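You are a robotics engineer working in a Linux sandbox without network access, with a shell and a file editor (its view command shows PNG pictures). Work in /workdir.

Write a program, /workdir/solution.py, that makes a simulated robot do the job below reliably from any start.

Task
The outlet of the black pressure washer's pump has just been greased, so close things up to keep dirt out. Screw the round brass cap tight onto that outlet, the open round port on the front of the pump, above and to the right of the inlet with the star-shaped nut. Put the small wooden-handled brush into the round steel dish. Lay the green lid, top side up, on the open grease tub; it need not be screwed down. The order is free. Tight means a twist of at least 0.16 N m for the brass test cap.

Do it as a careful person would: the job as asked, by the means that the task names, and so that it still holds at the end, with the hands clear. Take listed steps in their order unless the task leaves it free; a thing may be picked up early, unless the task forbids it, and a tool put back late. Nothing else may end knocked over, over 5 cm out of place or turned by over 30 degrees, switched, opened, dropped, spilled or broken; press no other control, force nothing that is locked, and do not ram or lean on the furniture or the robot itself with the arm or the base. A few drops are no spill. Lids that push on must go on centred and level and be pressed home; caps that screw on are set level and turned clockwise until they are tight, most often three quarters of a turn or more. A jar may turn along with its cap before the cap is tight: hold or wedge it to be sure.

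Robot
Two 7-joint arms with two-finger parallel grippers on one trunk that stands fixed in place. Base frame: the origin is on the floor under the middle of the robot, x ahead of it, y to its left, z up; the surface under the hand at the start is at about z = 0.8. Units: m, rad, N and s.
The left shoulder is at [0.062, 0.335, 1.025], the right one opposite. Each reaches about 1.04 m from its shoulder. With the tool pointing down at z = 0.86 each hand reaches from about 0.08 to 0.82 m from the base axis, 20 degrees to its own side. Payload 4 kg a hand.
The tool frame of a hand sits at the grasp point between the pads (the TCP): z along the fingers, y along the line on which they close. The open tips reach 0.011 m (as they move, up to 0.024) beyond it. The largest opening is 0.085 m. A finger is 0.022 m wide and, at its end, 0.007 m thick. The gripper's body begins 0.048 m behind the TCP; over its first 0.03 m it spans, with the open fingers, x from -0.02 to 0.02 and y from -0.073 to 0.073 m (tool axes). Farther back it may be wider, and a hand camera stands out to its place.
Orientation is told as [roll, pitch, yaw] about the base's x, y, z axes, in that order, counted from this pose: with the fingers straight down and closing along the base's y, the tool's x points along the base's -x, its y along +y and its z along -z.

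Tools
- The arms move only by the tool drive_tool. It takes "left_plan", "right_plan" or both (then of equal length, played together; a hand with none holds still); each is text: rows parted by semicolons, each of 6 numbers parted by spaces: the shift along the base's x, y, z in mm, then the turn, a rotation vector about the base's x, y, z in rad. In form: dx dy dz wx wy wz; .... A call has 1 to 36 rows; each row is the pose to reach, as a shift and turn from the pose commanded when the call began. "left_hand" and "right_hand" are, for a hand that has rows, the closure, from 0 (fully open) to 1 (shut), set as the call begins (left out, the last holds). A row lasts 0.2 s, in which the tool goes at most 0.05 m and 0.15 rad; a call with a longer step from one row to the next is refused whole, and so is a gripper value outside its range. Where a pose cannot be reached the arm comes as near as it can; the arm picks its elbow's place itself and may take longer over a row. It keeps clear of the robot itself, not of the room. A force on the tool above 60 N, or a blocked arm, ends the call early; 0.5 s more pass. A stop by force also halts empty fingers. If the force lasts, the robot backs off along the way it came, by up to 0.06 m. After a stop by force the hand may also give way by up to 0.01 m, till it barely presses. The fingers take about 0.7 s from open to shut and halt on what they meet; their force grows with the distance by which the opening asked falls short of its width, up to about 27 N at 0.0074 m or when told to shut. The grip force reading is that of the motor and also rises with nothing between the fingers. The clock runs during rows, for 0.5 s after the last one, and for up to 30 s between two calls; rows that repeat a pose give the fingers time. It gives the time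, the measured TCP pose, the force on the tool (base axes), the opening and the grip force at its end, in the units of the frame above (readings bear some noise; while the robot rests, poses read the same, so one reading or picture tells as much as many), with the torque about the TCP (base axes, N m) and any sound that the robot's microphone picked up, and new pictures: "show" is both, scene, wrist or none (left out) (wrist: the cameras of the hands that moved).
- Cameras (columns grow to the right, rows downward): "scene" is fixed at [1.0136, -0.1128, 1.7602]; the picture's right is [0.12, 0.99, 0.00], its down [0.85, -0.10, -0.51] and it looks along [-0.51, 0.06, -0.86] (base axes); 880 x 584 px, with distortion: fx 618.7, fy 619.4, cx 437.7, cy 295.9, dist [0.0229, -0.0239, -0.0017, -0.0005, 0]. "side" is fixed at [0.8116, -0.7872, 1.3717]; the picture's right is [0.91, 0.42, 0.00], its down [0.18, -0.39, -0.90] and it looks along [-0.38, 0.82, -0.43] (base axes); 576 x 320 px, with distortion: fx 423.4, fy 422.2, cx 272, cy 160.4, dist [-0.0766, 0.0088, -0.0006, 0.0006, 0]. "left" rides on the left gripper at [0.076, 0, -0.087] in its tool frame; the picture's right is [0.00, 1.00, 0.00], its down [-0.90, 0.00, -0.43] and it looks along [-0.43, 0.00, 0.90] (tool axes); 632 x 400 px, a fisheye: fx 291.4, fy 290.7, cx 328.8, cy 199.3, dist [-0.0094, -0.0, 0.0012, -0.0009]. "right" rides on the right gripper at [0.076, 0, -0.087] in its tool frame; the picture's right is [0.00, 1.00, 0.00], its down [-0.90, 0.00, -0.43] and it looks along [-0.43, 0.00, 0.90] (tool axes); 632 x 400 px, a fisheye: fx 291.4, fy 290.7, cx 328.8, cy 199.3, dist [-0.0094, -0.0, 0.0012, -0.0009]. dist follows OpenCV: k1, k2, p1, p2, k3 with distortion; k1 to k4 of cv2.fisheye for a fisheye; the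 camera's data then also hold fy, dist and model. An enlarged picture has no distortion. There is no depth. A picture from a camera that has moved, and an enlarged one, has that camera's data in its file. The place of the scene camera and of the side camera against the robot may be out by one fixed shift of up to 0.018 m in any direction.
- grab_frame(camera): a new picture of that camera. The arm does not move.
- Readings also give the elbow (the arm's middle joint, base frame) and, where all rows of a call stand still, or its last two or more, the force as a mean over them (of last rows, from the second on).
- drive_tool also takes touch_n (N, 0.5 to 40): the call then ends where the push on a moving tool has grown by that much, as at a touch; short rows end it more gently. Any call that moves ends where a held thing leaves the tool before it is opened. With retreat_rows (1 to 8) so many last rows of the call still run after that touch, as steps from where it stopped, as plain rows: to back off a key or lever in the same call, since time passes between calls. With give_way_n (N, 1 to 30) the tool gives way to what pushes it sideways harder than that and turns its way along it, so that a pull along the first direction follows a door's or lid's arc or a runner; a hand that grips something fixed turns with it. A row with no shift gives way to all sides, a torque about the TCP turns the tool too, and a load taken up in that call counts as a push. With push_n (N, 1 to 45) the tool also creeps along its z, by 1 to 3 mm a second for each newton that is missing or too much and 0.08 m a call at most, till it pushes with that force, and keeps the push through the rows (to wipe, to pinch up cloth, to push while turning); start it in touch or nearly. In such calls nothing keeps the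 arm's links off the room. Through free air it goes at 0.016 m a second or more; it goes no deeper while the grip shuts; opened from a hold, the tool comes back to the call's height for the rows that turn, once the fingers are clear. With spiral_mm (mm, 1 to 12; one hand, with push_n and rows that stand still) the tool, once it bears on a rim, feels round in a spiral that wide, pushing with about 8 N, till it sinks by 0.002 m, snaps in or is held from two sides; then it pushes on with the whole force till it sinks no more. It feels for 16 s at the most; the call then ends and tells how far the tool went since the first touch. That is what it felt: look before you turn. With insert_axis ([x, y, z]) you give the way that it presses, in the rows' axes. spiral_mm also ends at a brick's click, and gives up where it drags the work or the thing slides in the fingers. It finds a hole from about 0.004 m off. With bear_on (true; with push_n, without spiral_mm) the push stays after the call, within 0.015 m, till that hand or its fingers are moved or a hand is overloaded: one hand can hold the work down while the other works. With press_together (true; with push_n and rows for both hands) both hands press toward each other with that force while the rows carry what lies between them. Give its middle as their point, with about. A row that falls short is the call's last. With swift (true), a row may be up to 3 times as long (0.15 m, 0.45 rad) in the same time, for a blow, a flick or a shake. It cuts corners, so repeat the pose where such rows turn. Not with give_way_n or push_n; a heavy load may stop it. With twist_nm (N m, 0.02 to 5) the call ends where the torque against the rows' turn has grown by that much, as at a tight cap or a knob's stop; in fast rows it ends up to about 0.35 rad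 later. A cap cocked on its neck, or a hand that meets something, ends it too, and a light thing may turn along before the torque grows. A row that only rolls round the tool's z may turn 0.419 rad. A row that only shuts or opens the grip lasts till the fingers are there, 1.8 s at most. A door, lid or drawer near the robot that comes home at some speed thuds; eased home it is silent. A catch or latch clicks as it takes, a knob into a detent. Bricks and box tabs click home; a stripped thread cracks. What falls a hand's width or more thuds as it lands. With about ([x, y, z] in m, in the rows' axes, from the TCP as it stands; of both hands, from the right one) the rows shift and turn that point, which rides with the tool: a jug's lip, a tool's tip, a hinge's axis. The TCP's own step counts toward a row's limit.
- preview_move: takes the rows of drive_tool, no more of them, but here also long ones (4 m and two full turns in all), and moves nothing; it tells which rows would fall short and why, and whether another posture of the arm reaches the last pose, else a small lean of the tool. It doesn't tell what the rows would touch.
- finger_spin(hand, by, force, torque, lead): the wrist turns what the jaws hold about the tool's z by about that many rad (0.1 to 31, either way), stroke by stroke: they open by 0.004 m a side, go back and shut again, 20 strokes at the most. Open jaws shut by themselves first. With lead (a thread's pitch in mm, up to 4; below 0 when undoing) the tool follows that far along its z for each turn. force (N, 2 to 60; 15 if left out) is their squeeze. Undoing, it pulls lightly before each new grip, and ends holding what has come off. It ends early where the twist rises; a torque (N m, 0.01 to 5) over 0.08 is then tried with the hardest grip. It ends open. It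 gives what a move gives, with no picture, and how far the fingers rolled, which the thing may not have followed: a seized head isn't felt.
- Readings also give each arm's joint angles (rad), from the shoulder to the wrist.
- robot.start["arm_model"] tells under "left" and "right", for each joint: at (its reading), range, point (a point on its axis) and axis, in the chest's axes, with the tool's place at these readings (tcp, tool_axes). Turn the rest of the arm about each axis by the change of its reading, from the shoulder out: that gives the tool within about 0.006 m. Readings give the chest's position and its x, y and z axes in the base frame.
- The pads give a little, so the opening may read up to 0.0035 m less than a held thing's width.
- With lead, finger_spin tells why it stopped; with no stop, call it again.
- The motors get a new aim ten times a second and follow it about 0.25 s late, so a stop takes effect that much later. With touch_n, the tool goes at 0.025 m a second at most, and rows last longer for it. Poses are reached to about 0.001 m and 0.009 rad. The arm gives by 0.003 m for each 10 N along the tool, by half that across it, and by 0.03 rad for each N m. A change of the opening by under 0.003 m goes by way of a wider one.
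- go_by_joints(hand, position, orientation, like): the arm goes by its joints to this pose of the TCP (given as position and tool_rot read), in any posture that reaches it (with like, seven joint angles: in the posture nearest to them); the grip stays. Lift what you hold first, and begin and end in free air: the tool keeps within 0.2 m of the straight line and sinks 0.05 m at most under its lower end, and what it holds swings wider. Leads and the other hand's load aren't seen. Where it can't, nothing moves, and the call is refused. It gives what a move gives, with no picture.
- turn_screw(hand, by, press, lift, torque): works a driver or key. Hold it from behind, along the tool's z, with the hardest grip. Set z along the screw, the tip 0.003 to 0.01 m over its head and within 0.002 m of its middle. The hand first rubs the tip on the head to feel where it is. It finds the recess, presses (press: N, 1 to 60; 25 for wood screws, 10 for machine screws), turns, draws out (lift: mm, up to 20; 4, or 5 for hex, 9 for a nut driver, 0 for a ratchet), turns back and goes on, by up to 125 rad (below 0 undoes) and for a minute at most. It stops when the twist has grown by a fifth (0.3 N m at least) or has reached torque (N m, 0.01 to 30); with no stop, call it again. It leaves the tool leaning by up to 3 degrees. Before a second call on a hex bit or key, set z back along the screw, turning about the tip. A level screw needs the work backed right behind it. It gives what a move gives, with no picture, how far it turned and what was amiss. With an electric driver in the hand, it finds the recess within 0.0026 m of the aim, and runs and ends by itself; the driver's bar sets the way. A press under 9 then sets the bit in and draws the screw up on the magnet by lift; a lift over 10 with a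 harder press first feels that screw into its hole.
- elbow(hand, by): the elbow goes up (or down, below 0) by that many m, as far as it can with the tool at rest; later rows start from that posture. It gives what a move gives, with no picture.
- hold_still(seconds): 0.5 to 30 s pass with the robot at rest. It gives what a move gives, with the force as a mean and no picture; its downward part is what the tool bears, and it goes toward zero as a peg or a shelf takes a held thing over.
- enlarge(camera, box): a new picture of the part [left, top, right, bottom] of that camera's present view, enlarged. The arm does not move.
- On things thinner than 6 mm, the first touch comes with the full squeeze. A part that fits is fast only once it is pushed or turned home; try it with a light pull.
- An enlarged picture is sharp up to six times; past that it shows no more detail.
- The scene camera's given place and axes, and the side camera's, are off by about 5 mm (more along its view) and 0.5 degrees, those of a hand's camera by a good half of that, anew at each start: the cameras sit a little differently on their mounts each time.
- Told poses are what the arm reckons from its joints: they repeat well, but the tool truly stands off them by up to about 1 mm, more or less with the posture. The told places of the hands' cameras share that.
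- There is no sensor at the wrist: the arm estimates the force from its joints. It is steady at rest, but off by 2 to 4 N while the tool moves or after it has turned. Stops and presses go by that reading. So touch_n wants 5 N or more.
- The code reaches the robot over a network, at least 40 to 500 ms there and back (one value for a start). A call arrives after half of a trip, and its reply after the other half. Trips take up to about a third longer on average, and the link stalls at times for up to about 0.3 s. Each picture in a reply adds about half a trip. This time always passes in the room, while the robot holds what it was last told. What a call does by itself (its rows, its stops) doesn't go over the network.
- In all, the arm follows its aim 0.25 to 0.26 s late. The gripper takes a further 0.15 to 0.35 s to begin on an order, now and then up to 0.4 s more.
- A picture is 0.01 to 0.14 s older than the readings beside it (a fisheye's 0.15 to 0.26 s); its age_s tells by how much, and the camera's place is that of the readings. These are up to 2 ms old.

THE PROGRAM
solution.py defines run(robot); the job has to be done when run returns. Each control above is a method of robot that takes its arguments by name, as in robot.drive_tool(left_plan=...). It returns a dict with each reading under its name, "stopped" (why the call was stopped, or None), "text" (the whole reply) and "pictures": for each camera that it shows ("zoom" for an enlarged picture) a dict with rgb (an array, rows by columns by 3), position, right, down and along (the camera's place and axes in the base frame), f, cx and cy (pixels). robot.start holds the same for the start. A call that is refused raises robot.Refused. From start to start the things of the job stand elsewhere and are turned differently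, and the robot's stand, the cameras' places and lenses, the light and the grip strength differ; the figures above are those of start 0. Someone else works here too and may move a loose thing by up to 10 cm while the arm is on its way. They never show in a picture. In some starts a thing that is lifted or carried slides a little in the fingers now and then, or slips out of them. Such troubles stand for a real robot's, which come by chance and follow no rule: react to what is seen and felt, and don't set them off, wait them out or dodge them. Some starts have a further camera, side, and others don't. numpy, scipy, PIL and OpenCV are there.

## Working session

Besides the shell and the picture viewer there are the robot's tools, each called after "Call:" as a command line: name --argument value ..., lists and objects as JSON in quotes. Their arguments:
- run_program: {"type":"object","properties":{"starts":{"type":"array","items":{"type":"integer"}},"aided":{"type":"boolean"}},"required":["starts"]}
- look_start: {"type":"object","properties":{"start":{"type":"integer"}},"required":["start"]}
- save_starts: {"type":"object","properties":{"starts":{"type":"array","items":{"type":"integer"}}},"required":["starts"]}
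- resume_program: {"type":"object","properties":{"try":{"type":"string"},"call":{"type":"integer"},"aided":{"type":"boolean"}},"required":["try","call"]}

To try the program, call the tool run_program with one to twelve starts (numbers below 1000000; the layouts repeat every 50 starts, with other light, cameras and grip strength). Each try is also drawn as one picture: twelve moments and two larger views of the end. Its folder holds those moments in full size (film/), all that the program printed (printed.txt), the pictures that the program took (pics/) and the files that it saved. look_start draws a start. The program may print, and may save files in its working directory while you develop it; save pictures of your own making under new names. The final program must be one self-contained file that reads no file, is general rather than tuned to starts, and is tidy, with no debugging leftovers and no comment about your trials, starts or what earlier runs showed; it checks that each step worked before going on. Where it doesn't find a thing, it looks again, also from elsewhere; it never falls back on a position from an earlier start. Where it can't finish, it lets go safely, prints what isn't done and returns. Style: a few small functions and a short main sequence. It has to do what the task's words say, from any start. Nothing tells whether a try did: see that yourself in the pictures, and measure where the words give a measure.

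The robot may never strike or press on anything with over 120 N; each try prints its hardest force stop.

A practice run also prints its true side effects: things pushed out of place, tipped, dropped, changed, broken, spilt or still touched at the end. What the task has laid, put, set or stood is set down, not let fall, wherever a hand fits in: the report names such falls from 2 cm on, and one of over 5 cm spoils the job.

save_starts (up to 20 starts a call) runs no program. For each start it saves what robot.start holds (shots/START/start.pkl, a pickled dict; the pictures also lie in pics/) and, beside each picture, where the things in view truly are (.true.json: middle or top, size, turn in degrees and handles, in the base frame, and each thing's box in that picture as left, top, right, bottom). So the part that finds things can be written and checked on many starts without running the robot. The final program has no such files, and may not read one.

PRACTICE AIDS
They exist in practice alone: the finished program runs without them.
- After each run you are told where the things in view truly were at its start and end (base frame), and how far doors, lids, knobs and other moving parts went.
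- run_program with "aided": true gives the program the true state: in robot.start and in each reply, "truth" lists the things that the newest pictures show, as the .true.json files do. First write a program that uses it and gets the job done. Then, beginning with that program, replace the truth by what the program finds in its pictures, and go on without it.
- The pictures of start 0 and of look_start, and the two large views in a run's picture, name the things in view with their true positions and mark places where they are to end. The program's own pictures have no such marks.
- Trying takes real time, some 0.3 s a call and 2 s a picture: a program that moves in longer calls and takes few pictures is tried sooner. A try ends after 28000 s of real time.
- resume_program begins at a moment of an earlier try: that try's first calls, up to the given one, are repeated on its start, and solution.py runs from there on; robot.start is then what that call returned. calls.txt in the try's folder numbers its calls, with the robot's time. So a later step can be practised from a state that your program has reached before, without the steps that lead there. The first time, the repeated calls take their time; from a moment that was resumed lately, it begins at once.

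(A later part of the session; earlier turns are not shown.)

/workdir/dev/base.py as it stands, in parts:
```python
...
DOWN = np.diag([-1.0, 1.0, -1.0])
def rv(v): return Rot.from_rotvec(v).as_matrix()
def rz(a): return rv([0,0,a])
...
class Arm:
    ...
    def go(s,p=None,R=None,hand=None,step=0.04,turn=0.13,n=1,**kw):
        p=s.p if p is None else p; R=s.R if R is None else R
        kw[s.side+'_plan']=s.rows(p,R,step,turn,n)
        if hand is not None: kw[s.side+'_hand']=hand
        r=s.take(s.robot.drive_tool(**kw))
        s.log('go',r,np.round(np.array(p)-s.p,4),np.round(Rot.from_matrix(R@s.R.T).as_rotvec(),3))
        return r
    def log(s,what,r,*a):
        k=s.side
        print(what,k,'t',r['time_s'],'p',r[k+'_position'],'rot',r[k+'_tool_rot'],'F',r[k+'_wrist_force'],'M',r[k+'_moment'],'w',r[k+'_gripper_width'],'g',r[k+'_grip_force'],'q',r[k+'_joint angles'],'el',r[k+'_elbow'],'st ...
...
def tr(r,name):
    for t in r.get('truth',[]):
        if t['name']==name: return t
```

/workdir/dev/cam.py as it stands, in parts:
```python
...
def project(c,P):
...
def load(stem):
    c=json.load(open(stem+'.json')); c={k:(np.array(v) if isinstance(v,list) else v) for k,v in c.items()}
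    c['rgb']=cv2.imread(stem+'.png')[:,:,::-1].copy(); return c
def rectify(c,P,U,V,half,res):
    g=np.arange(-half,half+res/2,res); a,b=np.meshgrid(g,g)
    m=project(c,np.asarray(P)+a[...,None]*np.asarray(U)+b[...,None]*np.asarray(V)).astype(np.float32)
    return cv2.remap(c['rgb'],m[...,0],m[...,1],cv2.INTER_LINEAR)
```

```bash
cd /workdir; grep -E '^(spin|    |   turned)' runs/008_start0/printed.txt | cut -c1-260; cat > dev/capang.py <<'E'
import sys,glob; sys.path.insert(0,'dev')
from cam import *
from scipy import ndimage as ni, optimize as op
fs=sorted(glob.glob(sys.argv[1]+'/pics/*zoom.png'))
res=0.0001; ims=[]
th=np.linspace(0,2*np.pi,720,endpoint=False); cs,sn=np.cos(th),np.sin(th)
for f in fs:
    c=load(f[:-4]); im=rectify(c,[0.6935,-0.002,0.965],[0,-1,0],[0,0,-1],0.02,res); ims.append(im)
    g=cv2.GaussianBlur(np.log(im.astype(np.float32).mean(2)+10),(0,0),1.2)
    gy,gx=np.gradient(g); gm=np.hypot(gx,gy)
    def sc(p,n=20):
        r=p[2]+p[4]*np.cos(n*(th-p[3]/100))
        return -np.tanh(ni.map_coordinates(gm,[p[1]+r*sn,p[0]+r*cs],order=1)/0.04).mean()
    if f==fs[0]:
        best=min((sc((x,y,r,0,0)),x,y,r) for x in range(180,220,2) for y in range(180,225,2) for r in range(120,142,2))
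        print(best); p0=best[1:]
        for n in (16,18,20,22,24):
            print(n,min((op.minimize(sc,[*p0,a,2],args=(n,),method='Powell').fun) for a in range(0,40,6)))
    rs=[op.minimize(sc,[*p0,a,2],method='Powell') for a in range(0,32,6)]; r=min(rs,key=lambda r:r.fun)
    print(f[-12:],r.x.round(1),round(r.fun,2),'phase',round((r.x[3]/100+(np.pi/20 if r.x[4]<0 else 0))%(np.pi/10),3))
while len(ims)%4: ims.append(ims[0]*0)
cv2.imwrite('view/a.png',np.vstack([np.hstack(ims[k:k+4]) for k in range(0,min(8,len(ims)),4)])[:,:,::-1])
E
python3 dev/capang.py runs/008_start0
```

```text
spin 0.3 right t 107.5 p [0.6854, -0.0012, 0.9646] rot [1.576, -0.213, -1.567] F [5.3, 1.1, -2.3] M [0.06, -0.31, -0.14] w 0.0445 g 0.1 q [0.742, 0.984, -0.089, 1.817, 2.34, 1.388, -1.061] el [0.322, -0.097, 1.2581] stop the twist at the wrist rose to the torq
    right_mean force: [5.05, 1.36, -2.6] | fingers rolled: 0.035 | strokes: 2 | stopped: the twist at the wrist rose to the torque asked for
spin 0.45 right t 131.4 p [0.685, -0.0026, 0.9644] rot [1.567, 0.527, -1.576] F [3.2, 2.0, -1.5] M [-0.09, -0.05, -0.14] w 0.0451 g 0.0 q [0.541, 1.033, -0.403, 1.806, 2.435, 1.546, -1.62] el [0.372, -0.15, 1.2432] stop None
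    right_mean force: [2.94, 1.95, -1.55] | fingers rolled: 3.002 | strokes: 3
spin 0.6 right t 156.0 p [0.6847, -0.0039, 0.9647] rot [1.576, 0.529, -1.564] F [2.8, 2.0, -1.7] M [0.01, -0.2, -0.15] w 0.0451 g 0.1 q [0.539, 1.033, -0.394, 1.815, 2.449, 1.55, -1.634] el [0.372, -0.1501, 1.2421] stop None
    right_mean force: [2.62, 2.41, -2.19] | fingers rolled: 3.002 | strokes: 3
spin 0.8 right t 179.1 p [0.6843, -0.0016, 0.9646] rot [1.574, 0.527, -1.574] F [3.9, 1.0, -1.0] M [0.06, -0.22, -0.11] w 0.0451 g 0.0 q [0.546, 1.035, -0.398, 1.805, 2.435, 1.552, -1.625] el [0.3709, -0.148, 1.241] stop None
    right_mean force: [3.89, 1.33, -1.02] | fingers rolled: 3.002 | strokes: 3
spin 1.2 right t 201.3 p [0.6842, -0.0012, 0.9654] rot [1.569, 0.52, -1.574] F [3.2, 2.0, -1.5] M [0.05, -0.16, -0.28] w 0.0451 g 0.2 q [0.546, 1.031, -0.398, 1.806, 2.431, 1.543, -1.616] el [0.3699, -0.1478, 1.243] stop None
    right_mean force: [3.17, 1.89, -1.47] | fingers rolled: 3.002 | strokes: 3
    right joints allow a turn about the tool's z of: [2.967, -5.934] | stopped in row 5 (right hand): the torque grew by the amount asked; the commanded pose is now the measured one
   turned [1.30178714 0.00494203 0.00170924]
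    right joints allow a turn about the tool's z of: [2.967, -5.934] | stopped in row 5 (right hand): the torque grew by the amount asked; the commanded pose is now the measured one
   turned [ 1.32379556 -0.00159342  0.00169902]
    right joints allow a turn about the tool's z of: [2.094, -6.283]
   turned [2.19579585e+00 1.74857144e-03 1.12340722e-03]
    right joints allow a turn about the tool's z of: [2.967, -5.934] | stopped in row 6 (right hand): the torque grew by the amount asked; the commanded pose is now the measured one
   turned [ 1.34179128  0.0037521  -0.00169052]
    right joints allow a turn about the tool's z of: [2.094, -6.283]
   turned [ 2.19880997e+00  1.75097167e-03 -8.96623348e-03]
(np.float32(-0.9042314), 184, 200, 132)
16 -0.92978346
18 -0.92934555
20 -0.9294502
22 -0.9304759
24 -0.9438234
034_zoom.png [ 1.829e+02  1.996e+02  1.314e+02  1.800e+00 -1.000e-01] -0.93 phase 0.175
039_zoom.png [ 1.845e+02  1.983e+02  1.316e+02 -1.400e+00 -1.000e-01] -0.94 phase 0.143
044_zoom.png [1.865e+02 1.996e+02 1.317e+02 2.080e+01 1.000e-01] -0.94 phase 0.208
049_zoom.png [1.854e+02 1.985e+02 1.316e+02 1.670e+01 1.000e-01] -0.93 phase 0.167
054_zoom.png [186.5 197.7 131.7  28.7  -0. ] -0.93 phase 0.13
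059_zoom.png [1.896e+02 1.975e+02 1.318e+02 1.440e+01 1.000e-01] -0.94 phase 0.144
066_zoom.png [ 1.826e+02  1.973e+02  1.315e+02 -1.560e+01  1.000e-01] -0.93 phase 0.158
072_zoom.png [ 1.844e+02  1.996e+02  1.317e+02 -1.500e+01  1.000e-01] -0.94 phase 0.165
080_zoom.png [1.835e+02 1.986e+02 1.314e+02 2.150e+01 1.000e-01] -0.94 phase 0.215
086_zoom.png [1.819e+02 1.981e+02 1.313e+02 1.740e+01 1.000e-01] -0.93 phase 0.174
093_zoom.png [ 1.863e+02  1.981e+02  1.316e+02 -1.120e+01  1.000e-01] -0.94 phase 0.202
099_zoom.png [1.857e+02 1.988e+02 1.318e+02 2.000e+01 1.000e-01] -0.94 phase 0.2
106_zoom.png [181.9 200.1 131.3   7.8  -0. ] -0.94 phase 0.235
112_zoom.png [183.5 201.5 131.6  17.7   0. ] -0.94 phase 0.177
119_zoom.png [1.830e+02 1.988e+02 1.314e+02 6.400e+00 1.000e-01] -0.94 phase 0.064
125_zoom.png [1.859e+02 1.994e+02 1.318e+02 2.100e+01 1.000e-01] -0.94 phase 0.21
132_zoom.png [ 1.842e+02  2.016e+02  1.315e+02  4.800e+00 -1.000e-01] -0.94 phase 0.205
138_zoom.png [185.7 200.2 131.8  27.9   0. ] -0.94 phase 0.279
145_zoom.png [1.847e+02 1.986e+02 1.316e+02 2.180e+01 1.000e-01] -0.94 phase 0.218
```

View /workdir/view/a.png

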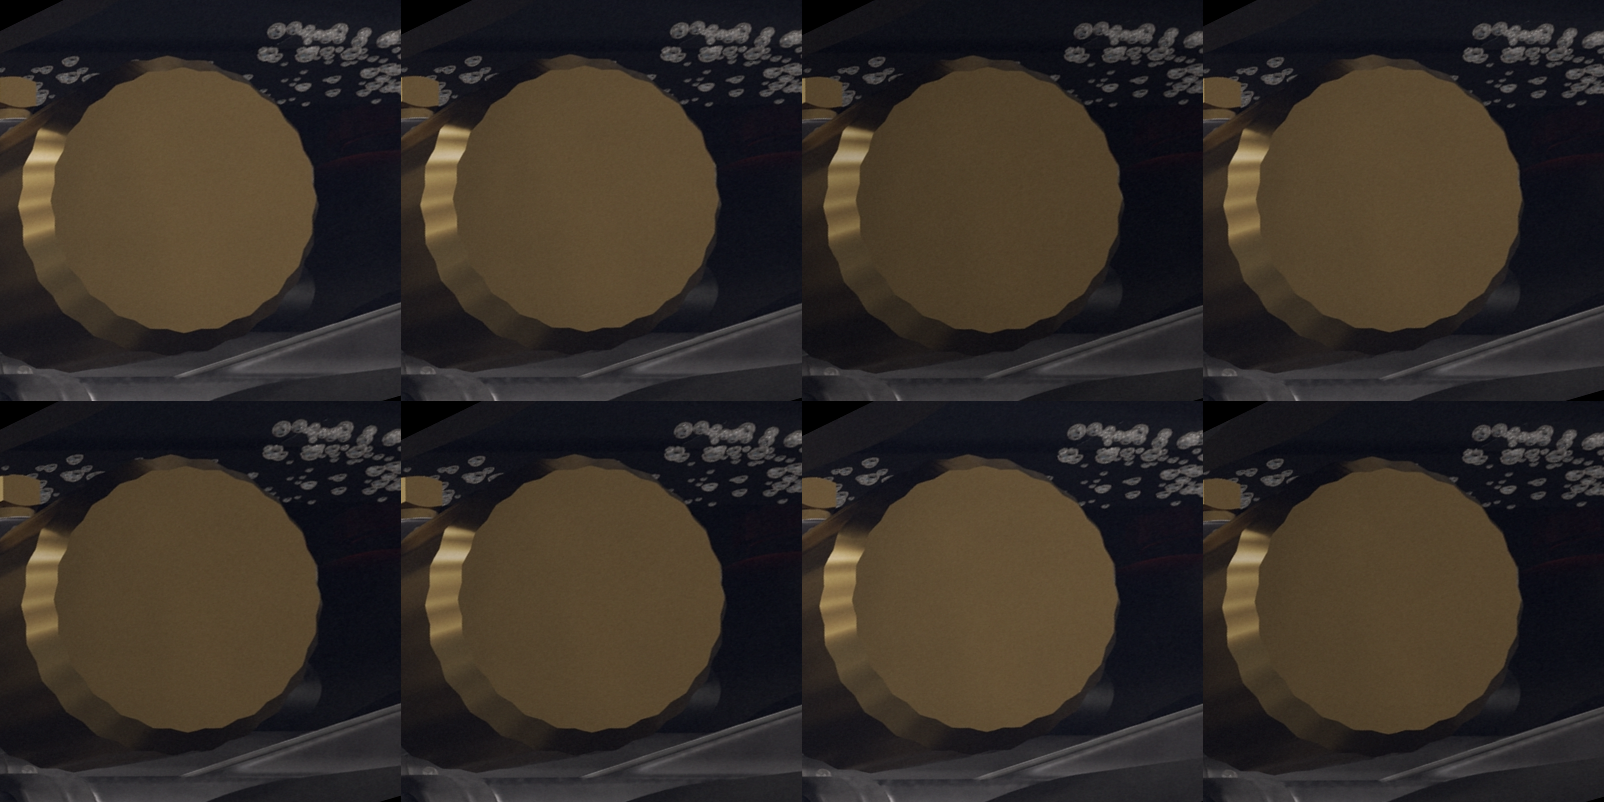

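```bash
cd /workdir; cat > dev/capang.py <<'E'
import sys,glob; sys.path.insert(0,'dev')
from cam import *
from scipy import ndimage as ni, optimize as op
fs=sorted(glob.glob(sys.argv[1]+'/pics/*zoom.png'))
res=0.0001; ims=[]
th=np.linspace(0,2*np.pi,720,endpoint=False); cs,sn=np.cos(th),np.sin(th)
for f in fs:
    c=load(f[:-4]); im=rectify(c,[0.6935,-0.002,0.965],[0,-1,0],[0,0,-1],0.02,res); ims.append(im)
    g=cv2.GaussianBlur(np.log(im.astype(np.float32).mean(2)+10),(0,0),1.2)
    gy,gx=np.gradient(g); gm=np.hypot(gx,gy)
    def sc(p): return -np.tanh(ni.map_coordinates(gm,[p[1]+p[2]*sn,p[0]+p[2]*cs],order=1)/0.04).mean()
    p=op.minimize(sc,[185,199,131.5],method='Powell').x
    rr=p[2]+np.arange(-4,4.01,0.1)
    v=ni.map_coordinates(gm,[p[1]+rr[:,None]*sn,p[0]+rr[:,None]*cs],order=1)
    r=rr[v.argmax(0)]-p[2]; z=(r*np.exp(24j*th)).mean()
    print(f[-12:],p.round(1),'amp %.2f phase %.3f'%(abs(z),np.angle(z)/24))
E
python3 dev/capang.py runs/008_start0; grep -E '^go' runs/008_start0/printed.txt | tail -32 | awk 'NR%4==2' | sed 's/.*\(F \[.*\) q .*/\1/'
```

```text
034_zoom.png [182.9 199.5 131.4] amp 0.62 phase -0.002
039_zoom.png [184.5 198.3 131.6] amp 0.65 phase -0.000
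044_zoom.png [186.5 199.6 131.7] amp 0.62 phase -0.002
049_zoom.png [185.4 198.5 131.6] amp 0.59 phase -0.008
054_zoom.png [186.5 197.7 131.7] amp 0.66 phase -0.001
059_zoom.png [189.6 197.5 131.8] amp 0.61 phase -0.007
066_zoom.png [182.6 197.3 131.5] amp 0.61 phase -0.010
072_zoom.png [184.3 199.6 131.7] amp 0.61 phase -0.003
080_zoom.png [183.5 198.6 131.4] amp 0.62 phase -0.001
086_zoom.png [181.9 198.1 131.3] amp 0.62 phase -0.002
093_zoom.png [186.2 198.1 131.6] amp 0.63 phase -0.004
099_zoom.png [185.6 198.8 131.8] amp 0.62 phase -0.004
106_zoom.png [181.9 200.1 131.3] amp 0.64 phase -0.024
112_zoom.png [183.5 201.5 131.6] amp 0.63 phase -0.053
119_zoom.png [183.  198.8 131.4] amp 0.58 phase 0.124
125_zoom.png [185.9 199.4 131.8] amp 0.59 phase 0.068
132_zoom.png [184.2 201.6 131.5] amp 0.59 phase 0.052
138_zoom.png [185.7 200.2 131.7] amp 0.63 phase 0.053
145_zoom.png [184.6 198.6 131.6] amp 0.59 phase 0.042
F [-4.5, -0.8, 0.8] M [0.52, -0.07, 0.41] w 0.03 g 26.3
F [-1.1, -0.4, 0.4] M [0.39, -0.05, 0.1] w 0.03 g 27.0
F [-4.2, 0.0, 0.3] M [0.33, 0.01, 0.13] w 0.0297 g 26.7
F [-3.8, -2.3, 0.5] M [0.51, -0.17, 0.12] w 0.0291 g 26.5
F [-0.2, 2.3, 0.1] M [0.46, 0.02, -0.01] w 0.0288 g 26.8
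F [0.6, -2.4, 1.4] M [0.41, 0.1, 0.14] w 0.0288 g 26.9
F [-4.1, -0.8, 1.8] M [0.37, 0.16, 0.31] w 0.0288 g 26.4
F [-2.2, 0.9, 1.4] M [0.56, 0.26, -0.03] w 0.0288 g 26.5
```

```bash
cd /workdir; ls runs/004_start0/pics/*left.png; python3 - <<'E'
import sys,glob; sys.path.insert(0,'dev')
from cam import *
d='runs/004_start0/pics/'
def R(f,P,half,rs):
    c=load(d+f); res=half/280; im=rectify(c,P,[0,-1,0],[-1,0,0],half,res)[:560,:560].copy()
    for r in rs: cv2.circle(im,(280,280),int(r/res),(255,0,0),1)
    return im
L=sorted(glob.glob(d+'*left.png')); L=[l.split('/')[-1][:-4] for l in L]
ims=[R('050_zoom',[.353,-.213,.842],.09,[.075,.07]),R('050_zoom',[.353,-.213,.802],.09,[.05,.06]),R('047_zoom',[.536,-.135,.804],.09,[.07]),
 R(L[-2],[.397,.284,.811],.05,[.036]),R(L[-1],[.614,.209,.84],.05,[.033]),R('043_zoom',[.42,-.02,.819],.025,[.015])]
cv2.imwrite('view/a.png',np.vstack([np.hstack(ims[k:k+3]) for k in range(0,6,3)])[:,:,::-1])
E
```

```text
runs/004_start0/pics/000_left.png
runs/004_start0/pics/053_left.png
runs/004_start0/pics/055_left.png
```

View /workdir/view/a.png

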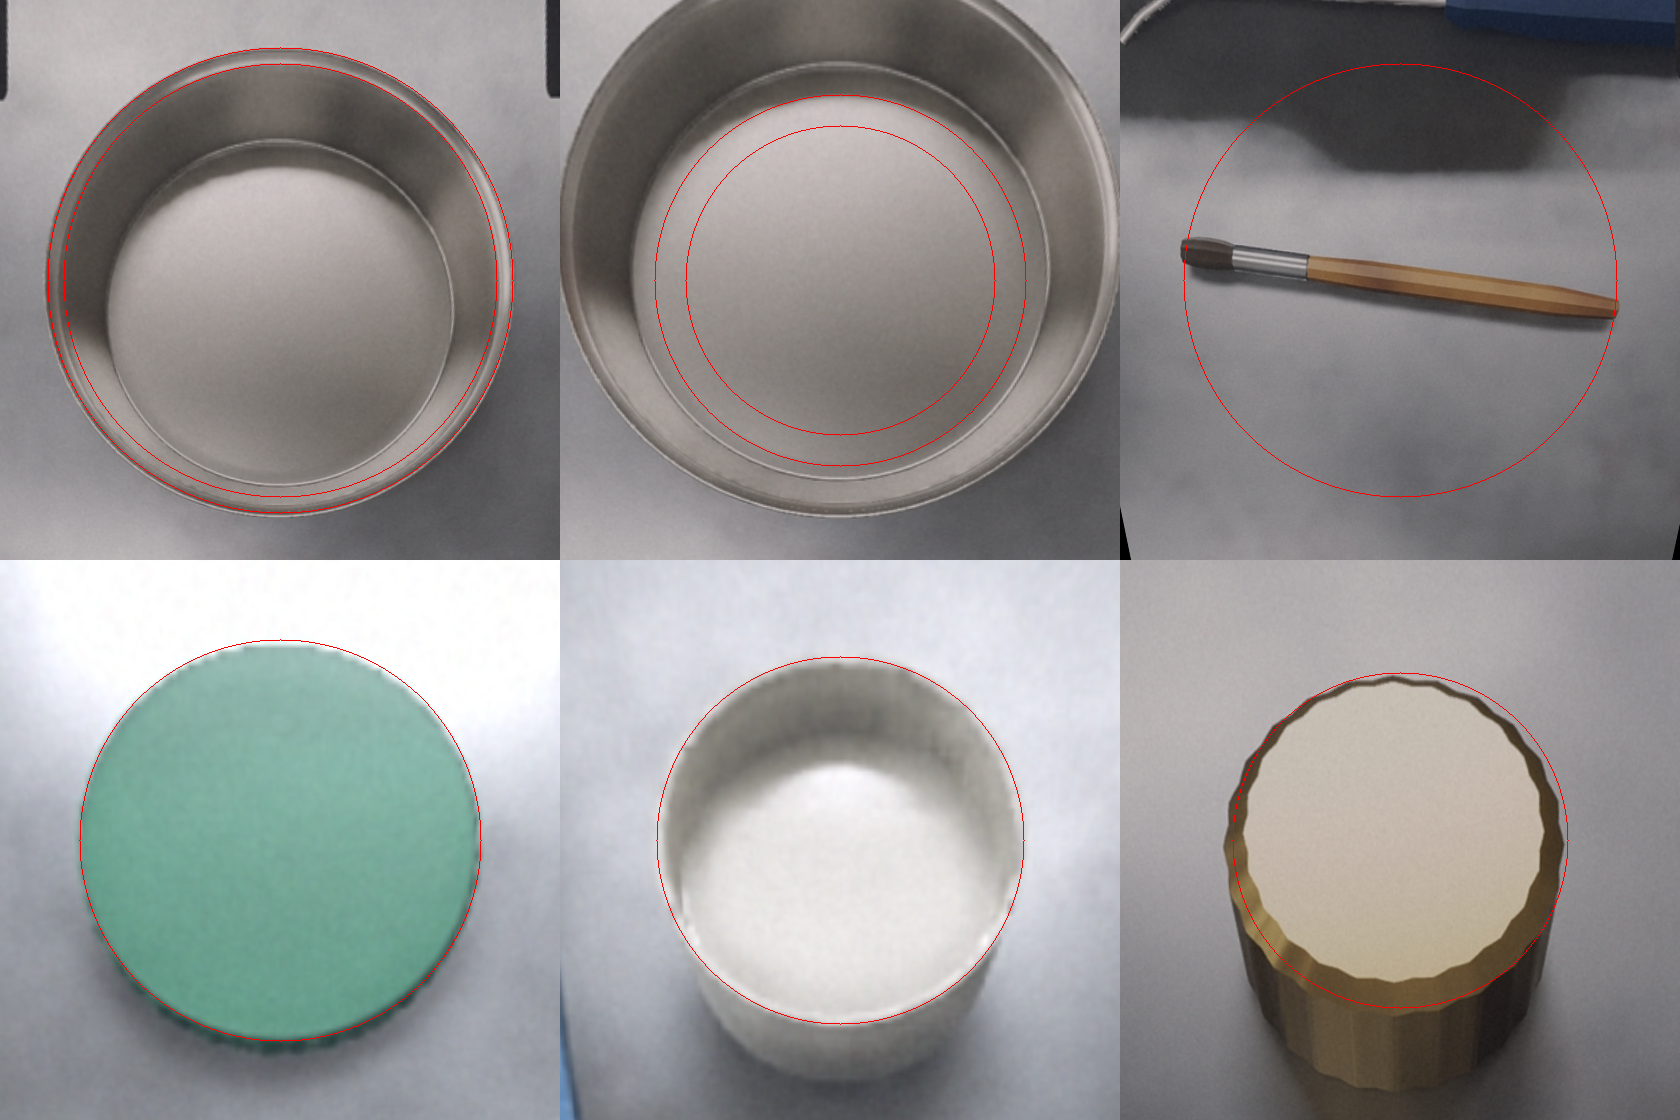

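```bash
cd /workdir; cat > dev/e7.py <<'E'
def brief(r):
    print('    '+' | '.join(l for l in r['text'].split('\n') if not l.startswith(('left_','chest','right_elbow','right_joint a','right_tool','time','right_pos','right_wrist','right_moment','right_grip'))))
def run(robot):
    A=Arm(robot,'right'); L=Arm(robot,'left')
    def shot(A,name,P,h=100):
        r=robot.grab_frame(camera=A.side); c=r['pictures'][A.side]; u,v=project(c,P)
        print('   truth',tr(r,name))
        robot.enlarge(camera=A.side,box=[int(u-h),int(v-h),int(u+h),int(v+h)])
    # finger tip reach
    for h in (0,0.15,0.4,0.65,1):
        L.go([0.35,0.12,0.84],DOWN,hand=h,n=5); r=L.go([0.35,0.12,0.80],DOWN,step=0.002,touch_n=6); print('   TIP',L.r['left_gripper_width'],L.p[2]-0.8,L.r['left_wrist_force'])
    L.go([0.35,0.12,0.87],DOWN,hand=0,n=5)
    lid=np.array([0.397,0.284,0.818]); tub=np.array([0.614,0.209,0.84]); N='lid of the grease tub'
    L.go(lid+[0,0,.05]); L.go(lid,step=0.01); L.go(lid,DOWN); L.go(lid,DOWN,hand=1,n=3); shot(L,N,L.p,130)
    L.go(lid+[0,0,.08]); L.go(tub+[0,0,.05],DOWN); shot(L,N,L.p,130)
    for dx,dy in((0,0),(0.0015,0),(0.003,0),(0,-0.002),(0,0)):
        L.go(tub+[dx,dy,.024],DOWN); L.go(tub+[dx,dy,.024],DOWN); r=L.go(tub+[dx,dy,0.0],DOWN,step=0.001,touch_n=6); shot(L,N,L.p,130)
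        if (dx,dy)!=(0,0): L.go(L.p+[0,0,.01])
    L.go(hand=0,n=5); L.go(L.p+[0,0,0.08]); shot(L,N,tub,80)
    L.go([0.3,0.35,1.1])
    N='small grease brush'
    B=np.array([0.536,-0.135,0.8255]); R=rz(np.radians(82-180))@DOWN
    print(R)
    A.go(B+[0,0,.08],R,hand=0.6); A.go(B,R,step=0.01); A.go(B,R); A.go(B,R,hand=1,n=4); shot(A,N,A.p,160)
    A.go(B+[0,0,.08],R); shot(A,N,A.p,160)
    D=np.array([0.353,-0.213,0.814]); u=np.array([np.cos(np.radians(82)),np.sin(np.radians(82)),0]); t=np.radians(13)
    R2=rv(np.cross([0,0,1],u)*t)@R
    c=D+u*0.061-0.07*(u*np.cos(t)-np.array([0,0,np.sin(t)]))+[0,0,0.005]
    p=c-R2[:,2]*0.0215
    A.go(p+[0,0,.05],R2); A.go(p+[0,0,.015],R2); shot(A,N,A.p,160)
    A.go(p+[0,0,-0.01],R2,step=0.001,touch_n=5); print('   planned',p,c); shot(A,N,A.p,160)
    A.go(hand=0.6,n=5); A.go(A.p+[0,0,.1]); shot(A,N,D,140); robot.grab_frame(camera='side'); robot.enlarge(camera='side',box=[130,190,250,290])
E
cat dev/base.py dev/cam.py dev/e7.py > solution.py
```

```text
(no output)
```

Call:
run_program --starts '[0]' --aided true

```text
start 0: the program crashed; ended at 37 s after 17 calls; force stops 0; side effects: grease lid is still touched; picture: runs/009_start0/film.png
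truly, at the start (base frame, m): small grease brush middle [0.536, -0.135, 0.804], turned 82.0 degrees; parts dish top [0.353, -0.213, 0.814], turned 177.0 degrees; pressure washer middle [0.774, -0.125, 0.929], turned -90.0 degrees; lid of the grease tub middle [0.397, 0.284, 0.805], turned 148.0 degrees; tub of silicone grease middle [0.614, 0.209, 0.82], turned 137.0 degrees; steel parts dish middle [0.353, -0.213, 0.821], turned 177.0 degrees; brass test cap middle [0.42, -0.02, 0.809], turned -90.0 degrees; hose nipple for the inlet middle [0.535, 0.23, 0.821], turned -90.0 degrees; washer switch middle [0.684, -0.222, 0.929], turned to 0.0 degrees (shut 0.0, open 90.0)
truly, at the end (base frame, m): small grease brush middle [0.536, -0.135, 0.804], turned 82.0 degrees; parts dish top [0.353, -0.213, 0.814], turned 177.0 degrees; pressure washer middle [0.774, -0.125, 0.929], turned -90.0 degrees; lid of the grease tub middle [0.396, 0.284, 0.806], turned 148.0 degrees; tub of silicone grease middle [0.614, 0.209, 0.82], turned 137.0 degrees; hose nipple for the inlet middle [0.535, 0.23, 0.821], turned -90.0 degrees; upper left drawer of the work bench middle [0.409, 0.433, 0.686], slid to 0.0 (shut 0.0, open 0.36); blue rag middle [0.642, 0.396, 0.804], its own corners [[0.505, 0.496, 0.803], [0.546, 0.26, 0.804], [0.779, 0.301, 0.803], [0.743, 0.53, 0.803]], 100% lying open; lower left drawer of the work bench middle [0.4, 0.433, 0.556], slid to 0.0 (shut 0.0, open 0.36); brass test cap middle [0.42, -0.02, 0.809], turned -90.0 degrees; brass jetter middle [0.607, 0.03, 0.806], turned 28.0 degrees; upper middle drawer of the work bench middle [0.409, -0.05, 0.686], slid to 0.0 (shut 0.0, open 0.36); orange hose coupler middle [0.77, 0.199, 0.816], turned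 -28.0 degrees; release sleeve of the hose coupler middle [0.77, 0.183, 0.817], slid to -0.0 (shut 0.0, open 0.005); steel parts dish middle [0.353, -0.213, 0.821], turned 177.0 degrees; inlet swivel nut middle [0.714, 0.031, 0.911], turned to -0.0 degrees (shut 0.0, open 360.0)
truly, parts that move: washer switch turns from 0 (shut) to 90 (open) degrees: 0 at the start, 0 to 0 on the way, 0 at the end; upper middle drawer of the work bench slides from 0 (shut) to 360 (open) mm: 0 at the start, 0 to 0 on the way, 0 at the end; lower middle drawer of the work bench slides from 0 (shut) to 360 (open) mm: 0 at the start, 0 to 0 on the way, 0 at the end; upper left drawer of the work bench slides from 0 (shut) to 360 (open) mm: 0 at the start, 0 to 0 on the way, 0 at the end; inlet swivel nut turns from 0 (shut) to 360 (open) degrees: -0 at the start, -0 to -0 on the way, -0 at the end; lower left drawer of the work bench slides from 0 (shut) to 360 (open) mm: 0 at the start, 0 to 0 on the way, 0 at the end; release sleeve of the hose coupler slides from 0 (shut) to 5 (open) mm: -0 at the start, -0 to -0 on the way, -0 at the end
tool got [ 0.0003 -0.0007 -0.024 ] [ 0.    -0.004  0.   ]
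   TIP 0.0 0.02399999999999991 [0.9, -0.3, -0.3]
go left t 29.4 p [0.3505, 0.12, 0.8705] rot [-0.002, -0.002, -0.002] F [-0.5, 1.0, -2.3] M [-0.13, 0.09, 0.07] w 0.0848 g 0.1 q [0.442, 0.384, -0.234, 2.051, 0.131, 0.717, 2.388] el [0.204, 0.268, 1.4161] stop None [-0.0005  0.     -0.0005] [0.002 0.002 0.002]
go left t 31.3 p [0.3965, 0.2842, 0.8677] rot [-0.004, 0.0, -0.002] F [1.4, -1.7, -1.4] M [0.09, 0.46, 0.24] w 0.0848 g 0.1 q [-0.021, 0.353, -0.19, 2.112, 0.099, 0.684, 2.909] el [0.204, 0.3389, 1.4201] stop None [ 0.0005 -0.0002  0.0003] [ 0.002 -0.002  0.   ]
go left t 33.2 p [0.3968, 0.2834, 0.8182] rot [-0.002, 0.0, -0.002] F [0.4, -0.5, -1.8] M [0.18, 0.13, 0.41] w 0.0848 g 0.1 q [-0.086, 0.482, -0.288, 2.164, 0.262, 0.527, 2.744] el [0.252, 0.352, 1.398] stop None [ 0.0002  0.0006 -0.0002] [-0.002  0.    -0.   ]
go left t 34.2 p [0.3981, 0.2844, 0.818] rot [-0.002, 0.0, -0.002] F [0.8, -0.6, -2.0] M [0.23, 0.11, 0.46] w 0.0848 g 0.1 q [-0.089, 0.483, -0.288, 2.162, 0.264, 0.527, 2.747] el [0.2528, 0.353, 1.398] stop None [-0.0011 -0.0004  0.    ] [ 0.002 -0.     0.002]
go left t 36.1 p [0.396, 0.2839, 0.8177] rot [0.0, 0.0, 0.005] F [0.9, -0.7, -2.1] M [0.33, 0.23, 0.35] w 0.0711 g 26.7 q [-0.086, 0.482, -0.286, 2.166, 0.262, 0.525, 2.738] el [0.2522, 0.352, 1.398] stop None [0.001  0.0001 0.0003] [ 0.     0.    -0.005]
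   truth {'name': 'lid of the grease tub', 'centre': [0.396, 0.284, 0.806], 'size': [0.072, 0.071, 0.011], 'yaw': 148.0, 'tilt': 0, 'foot_top_z': [0.8, 0.811]}
Traceback (most recent call last):
  File "solution.py", line 82, in run
    L.go(lid+[0,0,.05]); L.go(lid,step=0.01); L.go(lid,DOWN); L.go(lid,DOWN,hand=1,n=3); shot(L,N,L.p,130)
                                                                                         ~~~~^^^^^^^^^^^^^
  File "solution.py", line 76, in shot
    robot.enlarge(camera=A.side,box=[int(u-h),int(v-h),int(u+h),int(v+h)])
    ~~~~~~~~~~~~~^^^^^^^^^^^^^^^^^^^^^^^^^^^^^^^^^^^^^^^^^^^^^^^^^^^^^^^^^
Refused: 407 is not a number from 0 to 400
```

```bash
cd /workdir; grep TIP runs/009_start0/printed.txt; sed -i 's/box=\[int(u-h),int(v-h),int(u+h),int(v+h)\]/box=[int(max(0,u-h)),int(max(0,v-h)),int(min(632,u+h)),int(min(400,v+h))]/; s/for h in (0,0.15,0.4,0.65,1):/for h in ():/' dev/e7.py; cat dev/base.py dev/cam.py dev/e7.py > solution.py
```

```text
   TIP 0.0851 0.01100000000000001 [0.0, 0.1, 0.6]
   TIP 0.0725 0.015599999999999947 [1.3, 0.5, 1.9]
   TIP 0.0512 0.02079999999999993 [3.3, -1.7, 2.7]
   TIP 0.0291 0.023699999999999943 [-1.8, 1.7, 0.4]
   TIP 0.0 0.02399999999999991 [0.9, -0.3, -0.3]
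```

Call:
run_program --starts '[0]' --aided true

```text
start 0: the program ran to its end; ended at 95 s after 66 calls; force stops 0; side effects: none; picture: runs/010_start0/film.png
truly, at the start (base frame, m): small grease brush middle [0.536, -0.135, 0.804], turned 82.0 degrees; parts dish top [0.353, -0.213, 0.814], turned 177.0 degrees; pressure washer middle [0.774, -0.125, 0.929], turned -90.0 degrees; lid of the grease tub middle [0.397, 0.284, 0.805], turned 148.0 degrees; tub of silicone grease middle [0.614, 0.209, 0.82], turned 137.0 degrees; steel parts dish middle [0.353, -0.213, 0.821], turned 177.0 degrees; brass test cap middle [0.42, -0.02, 0.809], turned -90.0 degrees; hose nipple for the inlet middle [0.535, 0.23, 0.821], turned -90.0 degrees; washer switch middle [0.684, -0.222, 0.929], turned to 0.0 degrees (shut 0.0, open 90.0)
truly, at the end (base frame, m): small grease brush middle [0.351, -0.22, 0.833], turned 82.0 degrees; parts dish top [0.353, -0.213, 0.814], turned 177.0 degrees; pressure washer middle [0.774, -0.125, 0.929], turned -90.0 degrees; lid of the grease tub middle [0.615, 0.209, 0.839], turned 148.0 degrees; tub of silicone grease middle [0.615, 0.209, 0.82], turned 137.0 degrees; steel parts dish middle [0.353, -0.213, 0.821], turned 177.0 degrees; brass test cap middle [0.42, -0.02, 0.809], turned -90.0 degrees; bent steel pick middle [0.617, -0.142, 0.805], turned 86.0 degrees; washer switch middle [0.684, -0.222, 0.929], turned to 0.0 degrees (shut 0.0, open 90.0); brass jetter middle [0.607, 0.03, 0.806], turned 28.0 degrees; hose nipple for the inlet middle [0.535, 0.23, 0.821], turned -90.0 degrees; washer hood middle [0.76, -0.145, 1.023], turned to -0.0 degrees (shut 0.0, open 100.0); motor fan middle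 [0.774, -0.301, 0.918], turned to 0.0 degrees (shut 0.0, open 360.0); cotton-tipped drying swab middle [0.6, -0.525, 0.804], turned -90.0 degrees; inlet swivel nut middle [0.714, 0.031, 0.911], turned to -0.0 degrees (shut 0.0, open 360.0)
truly, parts that move: washer switch turns from 0 (shut) to 90 (open) degrees: 0 at the start, 0 to 0 on the way, 0 at the end; upper middle drawer of the work bench slides from 0 (shut) to 360 (open) mm: 0 at the start, 0 to 0 on the way, 0 at the end; lower middle drawer of the work bench slides from 0 (shut) to 360 (open) mm: 0 at the start, 0 to 0 on the way, 0 at the end; upper left drawer of the work bench slides from 0 (shut) to 360 (open) mm: 0 at the start, 0 to 0 on the way, 0 at the end; inlet swivel nut turns from 0 (shut) to 360 (open) degrees: -0 at the start, -0 to -0 on the way, -0 at the end; lower left drawer of the work bench slides from 0 (shut) to 360 (open) mm: 0 at the start, 0 to 0 on the way, 0 at the end; release sleeve of the hose coupler slides from 0 (shut) to 5 (open) mm: -0 at the start, -0 to -0 on the way, -0 at the end; pressure knob turns from 0 (shut) to 270 (open) degrees: 0 at the start, 0 to 0 on the way, 0 at the end
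': 27, 'foot_top_z': [0.798, 0.811]}
go right t 76.9 p [0.5361, -0.1347, 0.9047] rot [0.001, 0.0, -1.717] F [3.0, 3.2, -1.5] M [-0.46, 0.49, 0.1] w 0.0084 g 26.9 q [0.552, 0.614, 0.269, 1.487, -0.175, 1.063, 1.18] el [0.2711, -0.2069, 1.3681] stop None [-0.0001 -0.0003  0.0008] [0.    0.001 0.007]
   truth {'name': 'small grease brush', 'centre': [0.536, -0.135, 0.883], 'size': [0.14, 0.009, 0.009], 'yaw': 82.0, 'tilt': 27, 'foot_top_z': [0.876, 0.89]}
go right t 80.0 p [0.3527, -0.2155, 0.9057] rot [0.0, -0.23, -1.707] F [4.7, 3.1, -1.7] M [-0.57, 0.84, 0.03] w 0.0084 g 26.6 q [0.826, 0.314, 0.354, 2.039, 0.099, 0.942, 0.892] el [0.1539, -0.2369, 1.4238] stop None [-0.      0.0002 -0.    ] [ 0.003 -0.    -0.003]
go right t 81.8 p [0.3535, -0.2151, 0.8714] rot [0.0, -0.229, -1.709] F [4.6, 1.9, -2.6] M [-0.56, 0.82, -0.34] w 0.0084 g 27.0 q [0.833, 0.387, 0.377, 2.087, 0.065, 0.824, 0.915] el [0.1719, -0.2149, 1.4141] stop None [-0.0008 -0.0002 -0.0007] [ 0.002 -0.    -0.001]
   truth {'name': 'small grease brush', 'centre': [0.352, -0.22, 0.851], 'size': [0.14, 0.009, 0.009], 'yaw': 82.0, 'tilt': 29, 'foot_top_z': [0.829, 0.872]}
go right t 87.8 p [0.3523, -0.2146, 0.8534] rot [0.0, -0.227, -1.709] F [-1.0, -0.3, 1.3] M [0.38, 0.0, 0.24] w 0.0084 g 27.0 q [0.822, 0.424, 0.365, 2.112, 0.054, 0.763, 0.915] el [0.184, -0.2048, 1.407] stop stopped in row 21 (right hand): the force on the tool changed by as much as was asked; the commanded pose now lies on the row's line, as far along as the tool got [ 0.0004 -0.0007 -0.0077] [ 0.    -0.    -0.001]
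   planned [ 0.35267024 -0.2153464   0.85569553] [ 0.35199713 -0.22013578  0.83474657]
   truth {'name': 'small grease brush', 'centre': [0.351, -0.22, 0.833], 'size': [0.14, 0.009, 0.009], 'yaw': 82.0, 'tilt': 28, 'foot_top_z': [0.812, 0.853]}
go right t 91.0 p [0.3524, -0.2145, 0.8534] rot [0.0, -0.227, -1.707] F [-1.4, -0.4, 1.0] M [0.47, -0.09, 0.35] w 0.0344 g 0.0 q [0.822, 0.424, 0.365, 2.11, 0.054, 0.763, 0.915] el [0.184, -0.2048, 1.407] stop None [-0.0001 -0.0001  0.    ] [ 0.    -0.    -0.002]
go right t 92.5 p [0.352, -0.2156, 0.9532] rot [0.003, -0.223, -1.709] F [-0.9, -0.7, -0.6] M [0.18, 0.1, 0.19] w 0.0344 g 0.0 q [0.846, 0.227, 0.368, 1.965, 0.115, 1.096, 0.894] el [0.1291, -0.261, 1.434] stop None [0.0004 0.0011 0.0002] [-0.004  0.003  0.001]
   truth {'name': 'small grease brush', 'centre': [0.351, -0.22, 0.833], 'size': [0.14, 0.009, 0.009], 'yaw': 82.0, 'tilt': 24, 'foot_top_z': [0.813, 0.853]}
```

```bash
cd /workdir; head -42 runs/010_start0/printed.txt | sed 's/ q \[.* stop / stop /; s/stopped in row.*got/TOUCH/' | cut -c1-220; cat > dev/zs.py <<'E'
import cv2,numpy as np,glob,sys
fs=sorted(glob.glob(sys.argv[1]+'/pics/*zoom.png')); sel=eval('fs['+sys.argv[2]+']') if len(sys.argv)>2 else fs
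ims=[cv2.resize(cv2.imread(f),(380,380)) for f in sel]
for i,f in zip(ims,sel): cv2.putText(i,f[-12:-9],(5,20),0,.6,(0,0,255),2)
while len(ims)%4: ims.append(ims[0]*0)
cv2.imwrite('/workdir/view/a.png',np.vstack([np.hstack(ims[k:k+4]) for k in range(0,len(ims),4)]))
E
python3 dev/zs.py runs/010_start0 '[0]+fs[1:4]+fs[6:]' 2>/dev/null || python3 dev/zs.py runs/010_start0 '2:'
```

```text
go left t 2.6 p [0.3493, 0.1198, 0.8699] rot [0.0, 0.001, 0.0] F [0.7, 0.2, -0.2] M [0.0, 0.18, -0.02] w 0.0851 g 0.1 stop None [0.0007 0.0002 0.0001] [ 0.    -0.001  0.   ]
go left t 4.5 p [0.3977, 0.2848, 0.8681] rot [-0.004, 0.0, -0.002] F [0.9, -0.4, 1.5] M [0.03, 0.1, -0.12] w 0.0851 g 0.1 stop None [-0.0007 -0.0008 -0.0001] [0.004 0.001 0.002]
go left t 6.5 p [0.3965, 0.2837, 0.8174] rot [0.0, 0.002, 0.0] F [0.6, 0.4, 1.0] M [0.05, 0.27, 0.03] w 0.0851 g 0.0 stop None [0.0005 0.0003 0.0006] [-0.004 -0.002 -0.002]
go left t 7.5 p [0.3977, 0.2835, 0.819] rot [0.0, 0.0, 0.0] F [1.0, 0.4, 1.6] M [-0.03, 0.27, 0.02] w 0.0851 g 0.1 stop None [-0.0007  0.0005 -0.001 ] [0. 0. 0.]
go left t 9.3 p [0.3969, 0.2837, 0.8179] rot [0.0, 0.002, 0.0] F [0.0, 0.1, -0.1] M [0.0, 0.09, 0.06] w 0.0708 g 27.1 stop None [0.0001 0.0003 0.0001] [ 0.    -0.002  0.   ]
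   truth {'name': 'lid of the grease tub', 'centre': [0.397, 0.284, 0.806], 'size': [0.072, 0.071, 0.011], 'yaw': 148.0, 'tilt': 0, 'foot_top_z': [0.8, 0.812]}
go left t 11.8 p [0.3969, 0.2847, 0.8977] rot [0.0, 0.0, -0.002] F [1.7, 0.5, 2.0] M [-0.03, 0.36, -0.19] w 0.0708 g 26.6 stop None [ 0.0001 -0.0007  0.0003] [0.    0.002 0.002]
go left t 13.8 p [0.6141, 0.2091, 0.8899] rot [0.002, 0.003, 0.0] F [1.2, -0.5, 0.8] M [0.18, 0.29, 0.12] w 0.0708 g 27.0 stop None [-0.0001 -0.0001  0.0001] [-0.002 -0.003  0.   ]
   truth {'name': 'lid of the grease tub', 'centre': [0.615, 0.209, 0.878], 'size': [0.072, 0.071, 0.011], 'yaw': 148.0, 'tilt': 0, 'foot_top_z': [0.872, 0.884]}
go left t 15.9 p [0.6136, 0.2087, 0.8645] rot [0.0, -0.003, 0.0] F [1.9, 0.9, 2.6] M [-0.19, 0.43, 0.01] w 0.0708 g 26.8 stop None [ 0.0004  0.0003 -0.0005] [0.    0.003 0.   ]
go left t 16.9 p [0.6145, 0.209, 0.8631] rot [0.0, -0.002, 0.0] F [-0.6, -0.2, 1.8] M [0.1, 0.14, 0.0] w 0.0708 g 27.0 stop None [-0.0005  0.      0.0009] [0.    0.002 0.   ]
go left t 21.4 p [0.6143, 0.2093, 0.8509] rot [-0.002, -0.002, 0.0] F [0.7, 1.2, -0.1] M [-0.17, 0.13, -0.18] w 0.0708 g 26.7 stop TOUCH [-0.0003 -0.0003 -0.0109] [0.002 0.002 0.   ]
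   truth {'name': 'lid of the grease tub', 'centre': [0.615, 0.209, 0.839], 'size': [0.072, 0.071, 0.011], 'yaw': 148.0, 'tilt': 0, 'foot_top_z': [0.833, 0.844]}
go left t 23.5 p [0.6151, 0.2083, 0.8637] rot [0.0, 0.002, 0.0] F [1.5, 0.1, -2.2] M [0.09, 0.08, -0.3] w 0.0708 g 27.1 stop None [0.0004 0.0007 0.0003] [ 0.    -0.002  0.   ]
go left t 24.5 p [0.6155, 0.2097, 0.8645] rot [0.0, 0.0, 0.0] F [0.6, 1.4, -1.2] M [-0.12, -0.04, -0.29] w 0.0708 g 27.1 stop None [-0.     -0.0007 -0.0005] [0. 0. 0.]
go left t 29.0 p [0.615, 0.2093, 0.8507] rot [0.0, 0.002, 0.0] F [-0.3, 0.1, 0.5] M [-0.04, -0.02, 0.19] w 0.0708 g 26.3 stop TOUCH [ 0.0005 -0.0003 -0.0107] [ 0.    -0.002  0.   ]
   truth {'name': 'lid of the grease tub', 'centre': [0.616, 0.209, 0.839], 'size': [0.072, 0.071, 0.011], 'yaw': 148.0, 'tilt': 0, 'foot_top_z': [0.833, 0.845]}
go left t 31.0 p [0.6154, 0.2089, 0.8608] rot [0.0, 0.0, 0.0] F [0.5, -1.9, -2.4] M [0.11, 0.03, 0.23] w 0.0708 g 27.4 stop None [-0.0004  0.0004 -0.0001] [0.    0.002 0.   ]
go left t 32.0 p [0.6169, 0.2088, 0.864] rot [0.0, 0.002, 0.0] F [0.2, -0.2, -2.2] M [-0.16, 0.13, 0.24] w 0.0708 g 26.5 stop None [0.0001 0.0002 0.    ] [ 0.    -0.002  0.   ]
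go left t 33.1 p [0.617, 0.209, 0.8638] rot [0.0, 0.002, 0.0] F [-0.1, -0.3, -2.3] M [-0.13, 0.06, 0.26] w 0.0708 g 26.8 stop None [0.     0.     0.0002] [ 0.    -0.002  0.   ]
go left t 37.7 p [0.6172, 0.2092, 0.8509] rot [-0.003, -0.002, 0.0] F [0.4, 0.7, 1.0] M [0.11, 0.09, 0.03] w 0.0708 g 26.6 stop TOUCH [-0.0002 -0.0002 -0.0109] [0.003 0.002 0.   ]
   truth {'name': 'lid of the grease tub', 'centre': [0.618, 0.209, 0.839], 'size': [0.072, 0.071, 0.011], 'yaw': 148.0, 'tilt': 0, 'foot_top_z': [0.833, 0.844]}
go left t 39.8 p [0.6167, 0.2095, 0.8607] rot [-0.003, -0.002, 0.0] F [-0.3, -1.7, -2.4] M [0.38, -0.05, -0.01] w 0.0708 g 26.6 stop None [ 0.0005 -0.0003  0.0002] [0. 0. 0.]
go left t 40.8 p [0.6143, 0.2059, 0.8639] rot [0.007, 0.0, 0.0] F [0.9, 0.1, 0.1] M [0.01, 0.19, 0.03] w 0.0708 g 26.9 stop None [-0.0003  0.0011  0.0001] [-0.007  0.     0.   ]
go left t 41.8 p [0.6137, 0.2078, 0.8643] rot [-0.004, 0.0, 0.0] F [2.5, -0.4, -0.5] M [0.1, 0.51, 0.1] w 0.0708 g 26.5 stop None [ 0.0003 -0.0008 -0.0003] [0.004 0.    0.   ]
go left t 46.0 p [0.6143, 0.2079, 0.8508] rot [-0.004, 0.0, 0.0] F [-3.9, -0.2, 1.4] M [-0.05, -0.63, -0.03] w 0.0708 g 26.4 stop TOUCH [-0.0003 -0.0009 -0.0108] [0.004 0.    0.   ]
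   truth {'name': 'lid of the grease tub', 'centre': [0.615, 0.208, 0.839], 'size': [0.072, 0.071, 0.011], 'yaw': 148.0, 'tilt': 0, 'foot_top_z': [0.833, 0.844]}
go left t 48.1 p [0.6144, 0.2073, 0.8609] rot [-0.004, 0.0, 0.0] F [-2.3, 1.2, -1.9] M [-0.18, -0.29, -0.15] w 0.0708 g 27.0 stop None [-0.0001  0.0006 -0.0001] [0. 0. 0.]
go left t 49.1 p [0.6139, 0.2091, 0.8644] rot [-0.004, 0.0, 0.0] F [-1.9, -0.2, 0.1] M [-0.06, -0.3, -0.11] w 0.0708 g 26.8 stop None [ 0.0001 -0.0001 -0.0004] [0.004 0.    0.   ]
go left t 50.2 p [0.614, 0.2089, 0.8639] rot [0.005, -0.002, 0.0] F [-2.2, -0.1, -0.2] M [-0.03, -0.29, -0.12] w 0.0708 g 26.9 stop None [0.     0.0001 0.0001] [-0.005  0.002 -0.   ]
go left t 54.6 p [0.614, 0.2087, 0.851] rot [0.005, 0.0, 0.0] F [2.5, 0.9, -0.3] M [0.02, 0.25, 0.16] w 0.0708 g 26.9 stop TOUCH [ 0.      0.0003 -0.011 ] [-0.005  0.     0.   ]
   truth {'name': 'lid of the grease tub', 'centre': [0.615, 0.209, 0.839], 'size': [0.072, 0.071, 0.011], 'yaw': 148.0, 'tilt': 1, 'foot_top_z': [0.833, 0.845]}
go left t 57.9 p [0.614, 0.2087, 0.851] rot [0.005, 0.0, 0.0] F [1.4, 1.3, -0.7] M [0.05, 0.12, 0.18] w 0.0851 g 0.2 stop None [0. 0. 0.] [0. 0. 0.]
go left t 59.1 p [0.6139, 0.2091, 0.9309] rot [0.003, -0.002, 0.0] F [0.2, 2.2, -1.6] M [-0.24, -0.28, 0.06] w 0.0851 g 0.0 stop None [ 0.0001 -0.0004  0.0001] [0.002 0.002 0.   ]
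   truth {'name': 'lid of the grease tub', 'centre': [0.615, 0.209, 0.839], 'size': [0.072, 0.071, 0.011], 'yaw': 148.0, 'tilt': 0, 'foot_top_z': [0.833, 0.844]}
go left t 65.2 p [0.2995, 0.3505, 1.1001] rot [0.002, -0.005, 0.0] F [0.4, 2.4, -0.5] M [-0.21, -0.13, 0.02] w 0.0851 g 0.1 stop None [ 0.0005 -0.0005 -0.0001] [0.001 0.003 0.   ]
[[ 0.1391731   0.99026807  0.        ]
 [ 0.99026807 -0.1391731   0.        ]
 [ 0.          0.         -1.        ]]
go right t 68.8 p [0.5361, -0.1355, 0.9053] rot [-0.005, -0.005, -1.712] F [3.3, 1.7, -1.2] M [-0.23, 0.6, 0.17] w 0.0339 g 0.0 stop None [-0.0001  0.0005  0.0002] [ 0.004 -0.006  0.002]
go right t 71.2 p [0.5355, -0.1344, 0.8254] rot [0.004, 0.005, -1.709] F [3.7, 2.1, -2.1] M [-0.3, 0.51, 0.07] w 0.0336 g 0.0 stop None [ 0.0005 -0.0006  0.0001] [-0.004  0.005 -0.001]
go right t 72.3 p [0.5359, -0.1353, 0.8255] rot [0.004, 0.005, -1.709] F [4.3, 1.5, -2.4] M [-0.18, 0.74, -0.08] w 0.0336 g 0.0 stop None [0.0001 0.0003 0.    ] [-0.004  0.005 -0.001]
```

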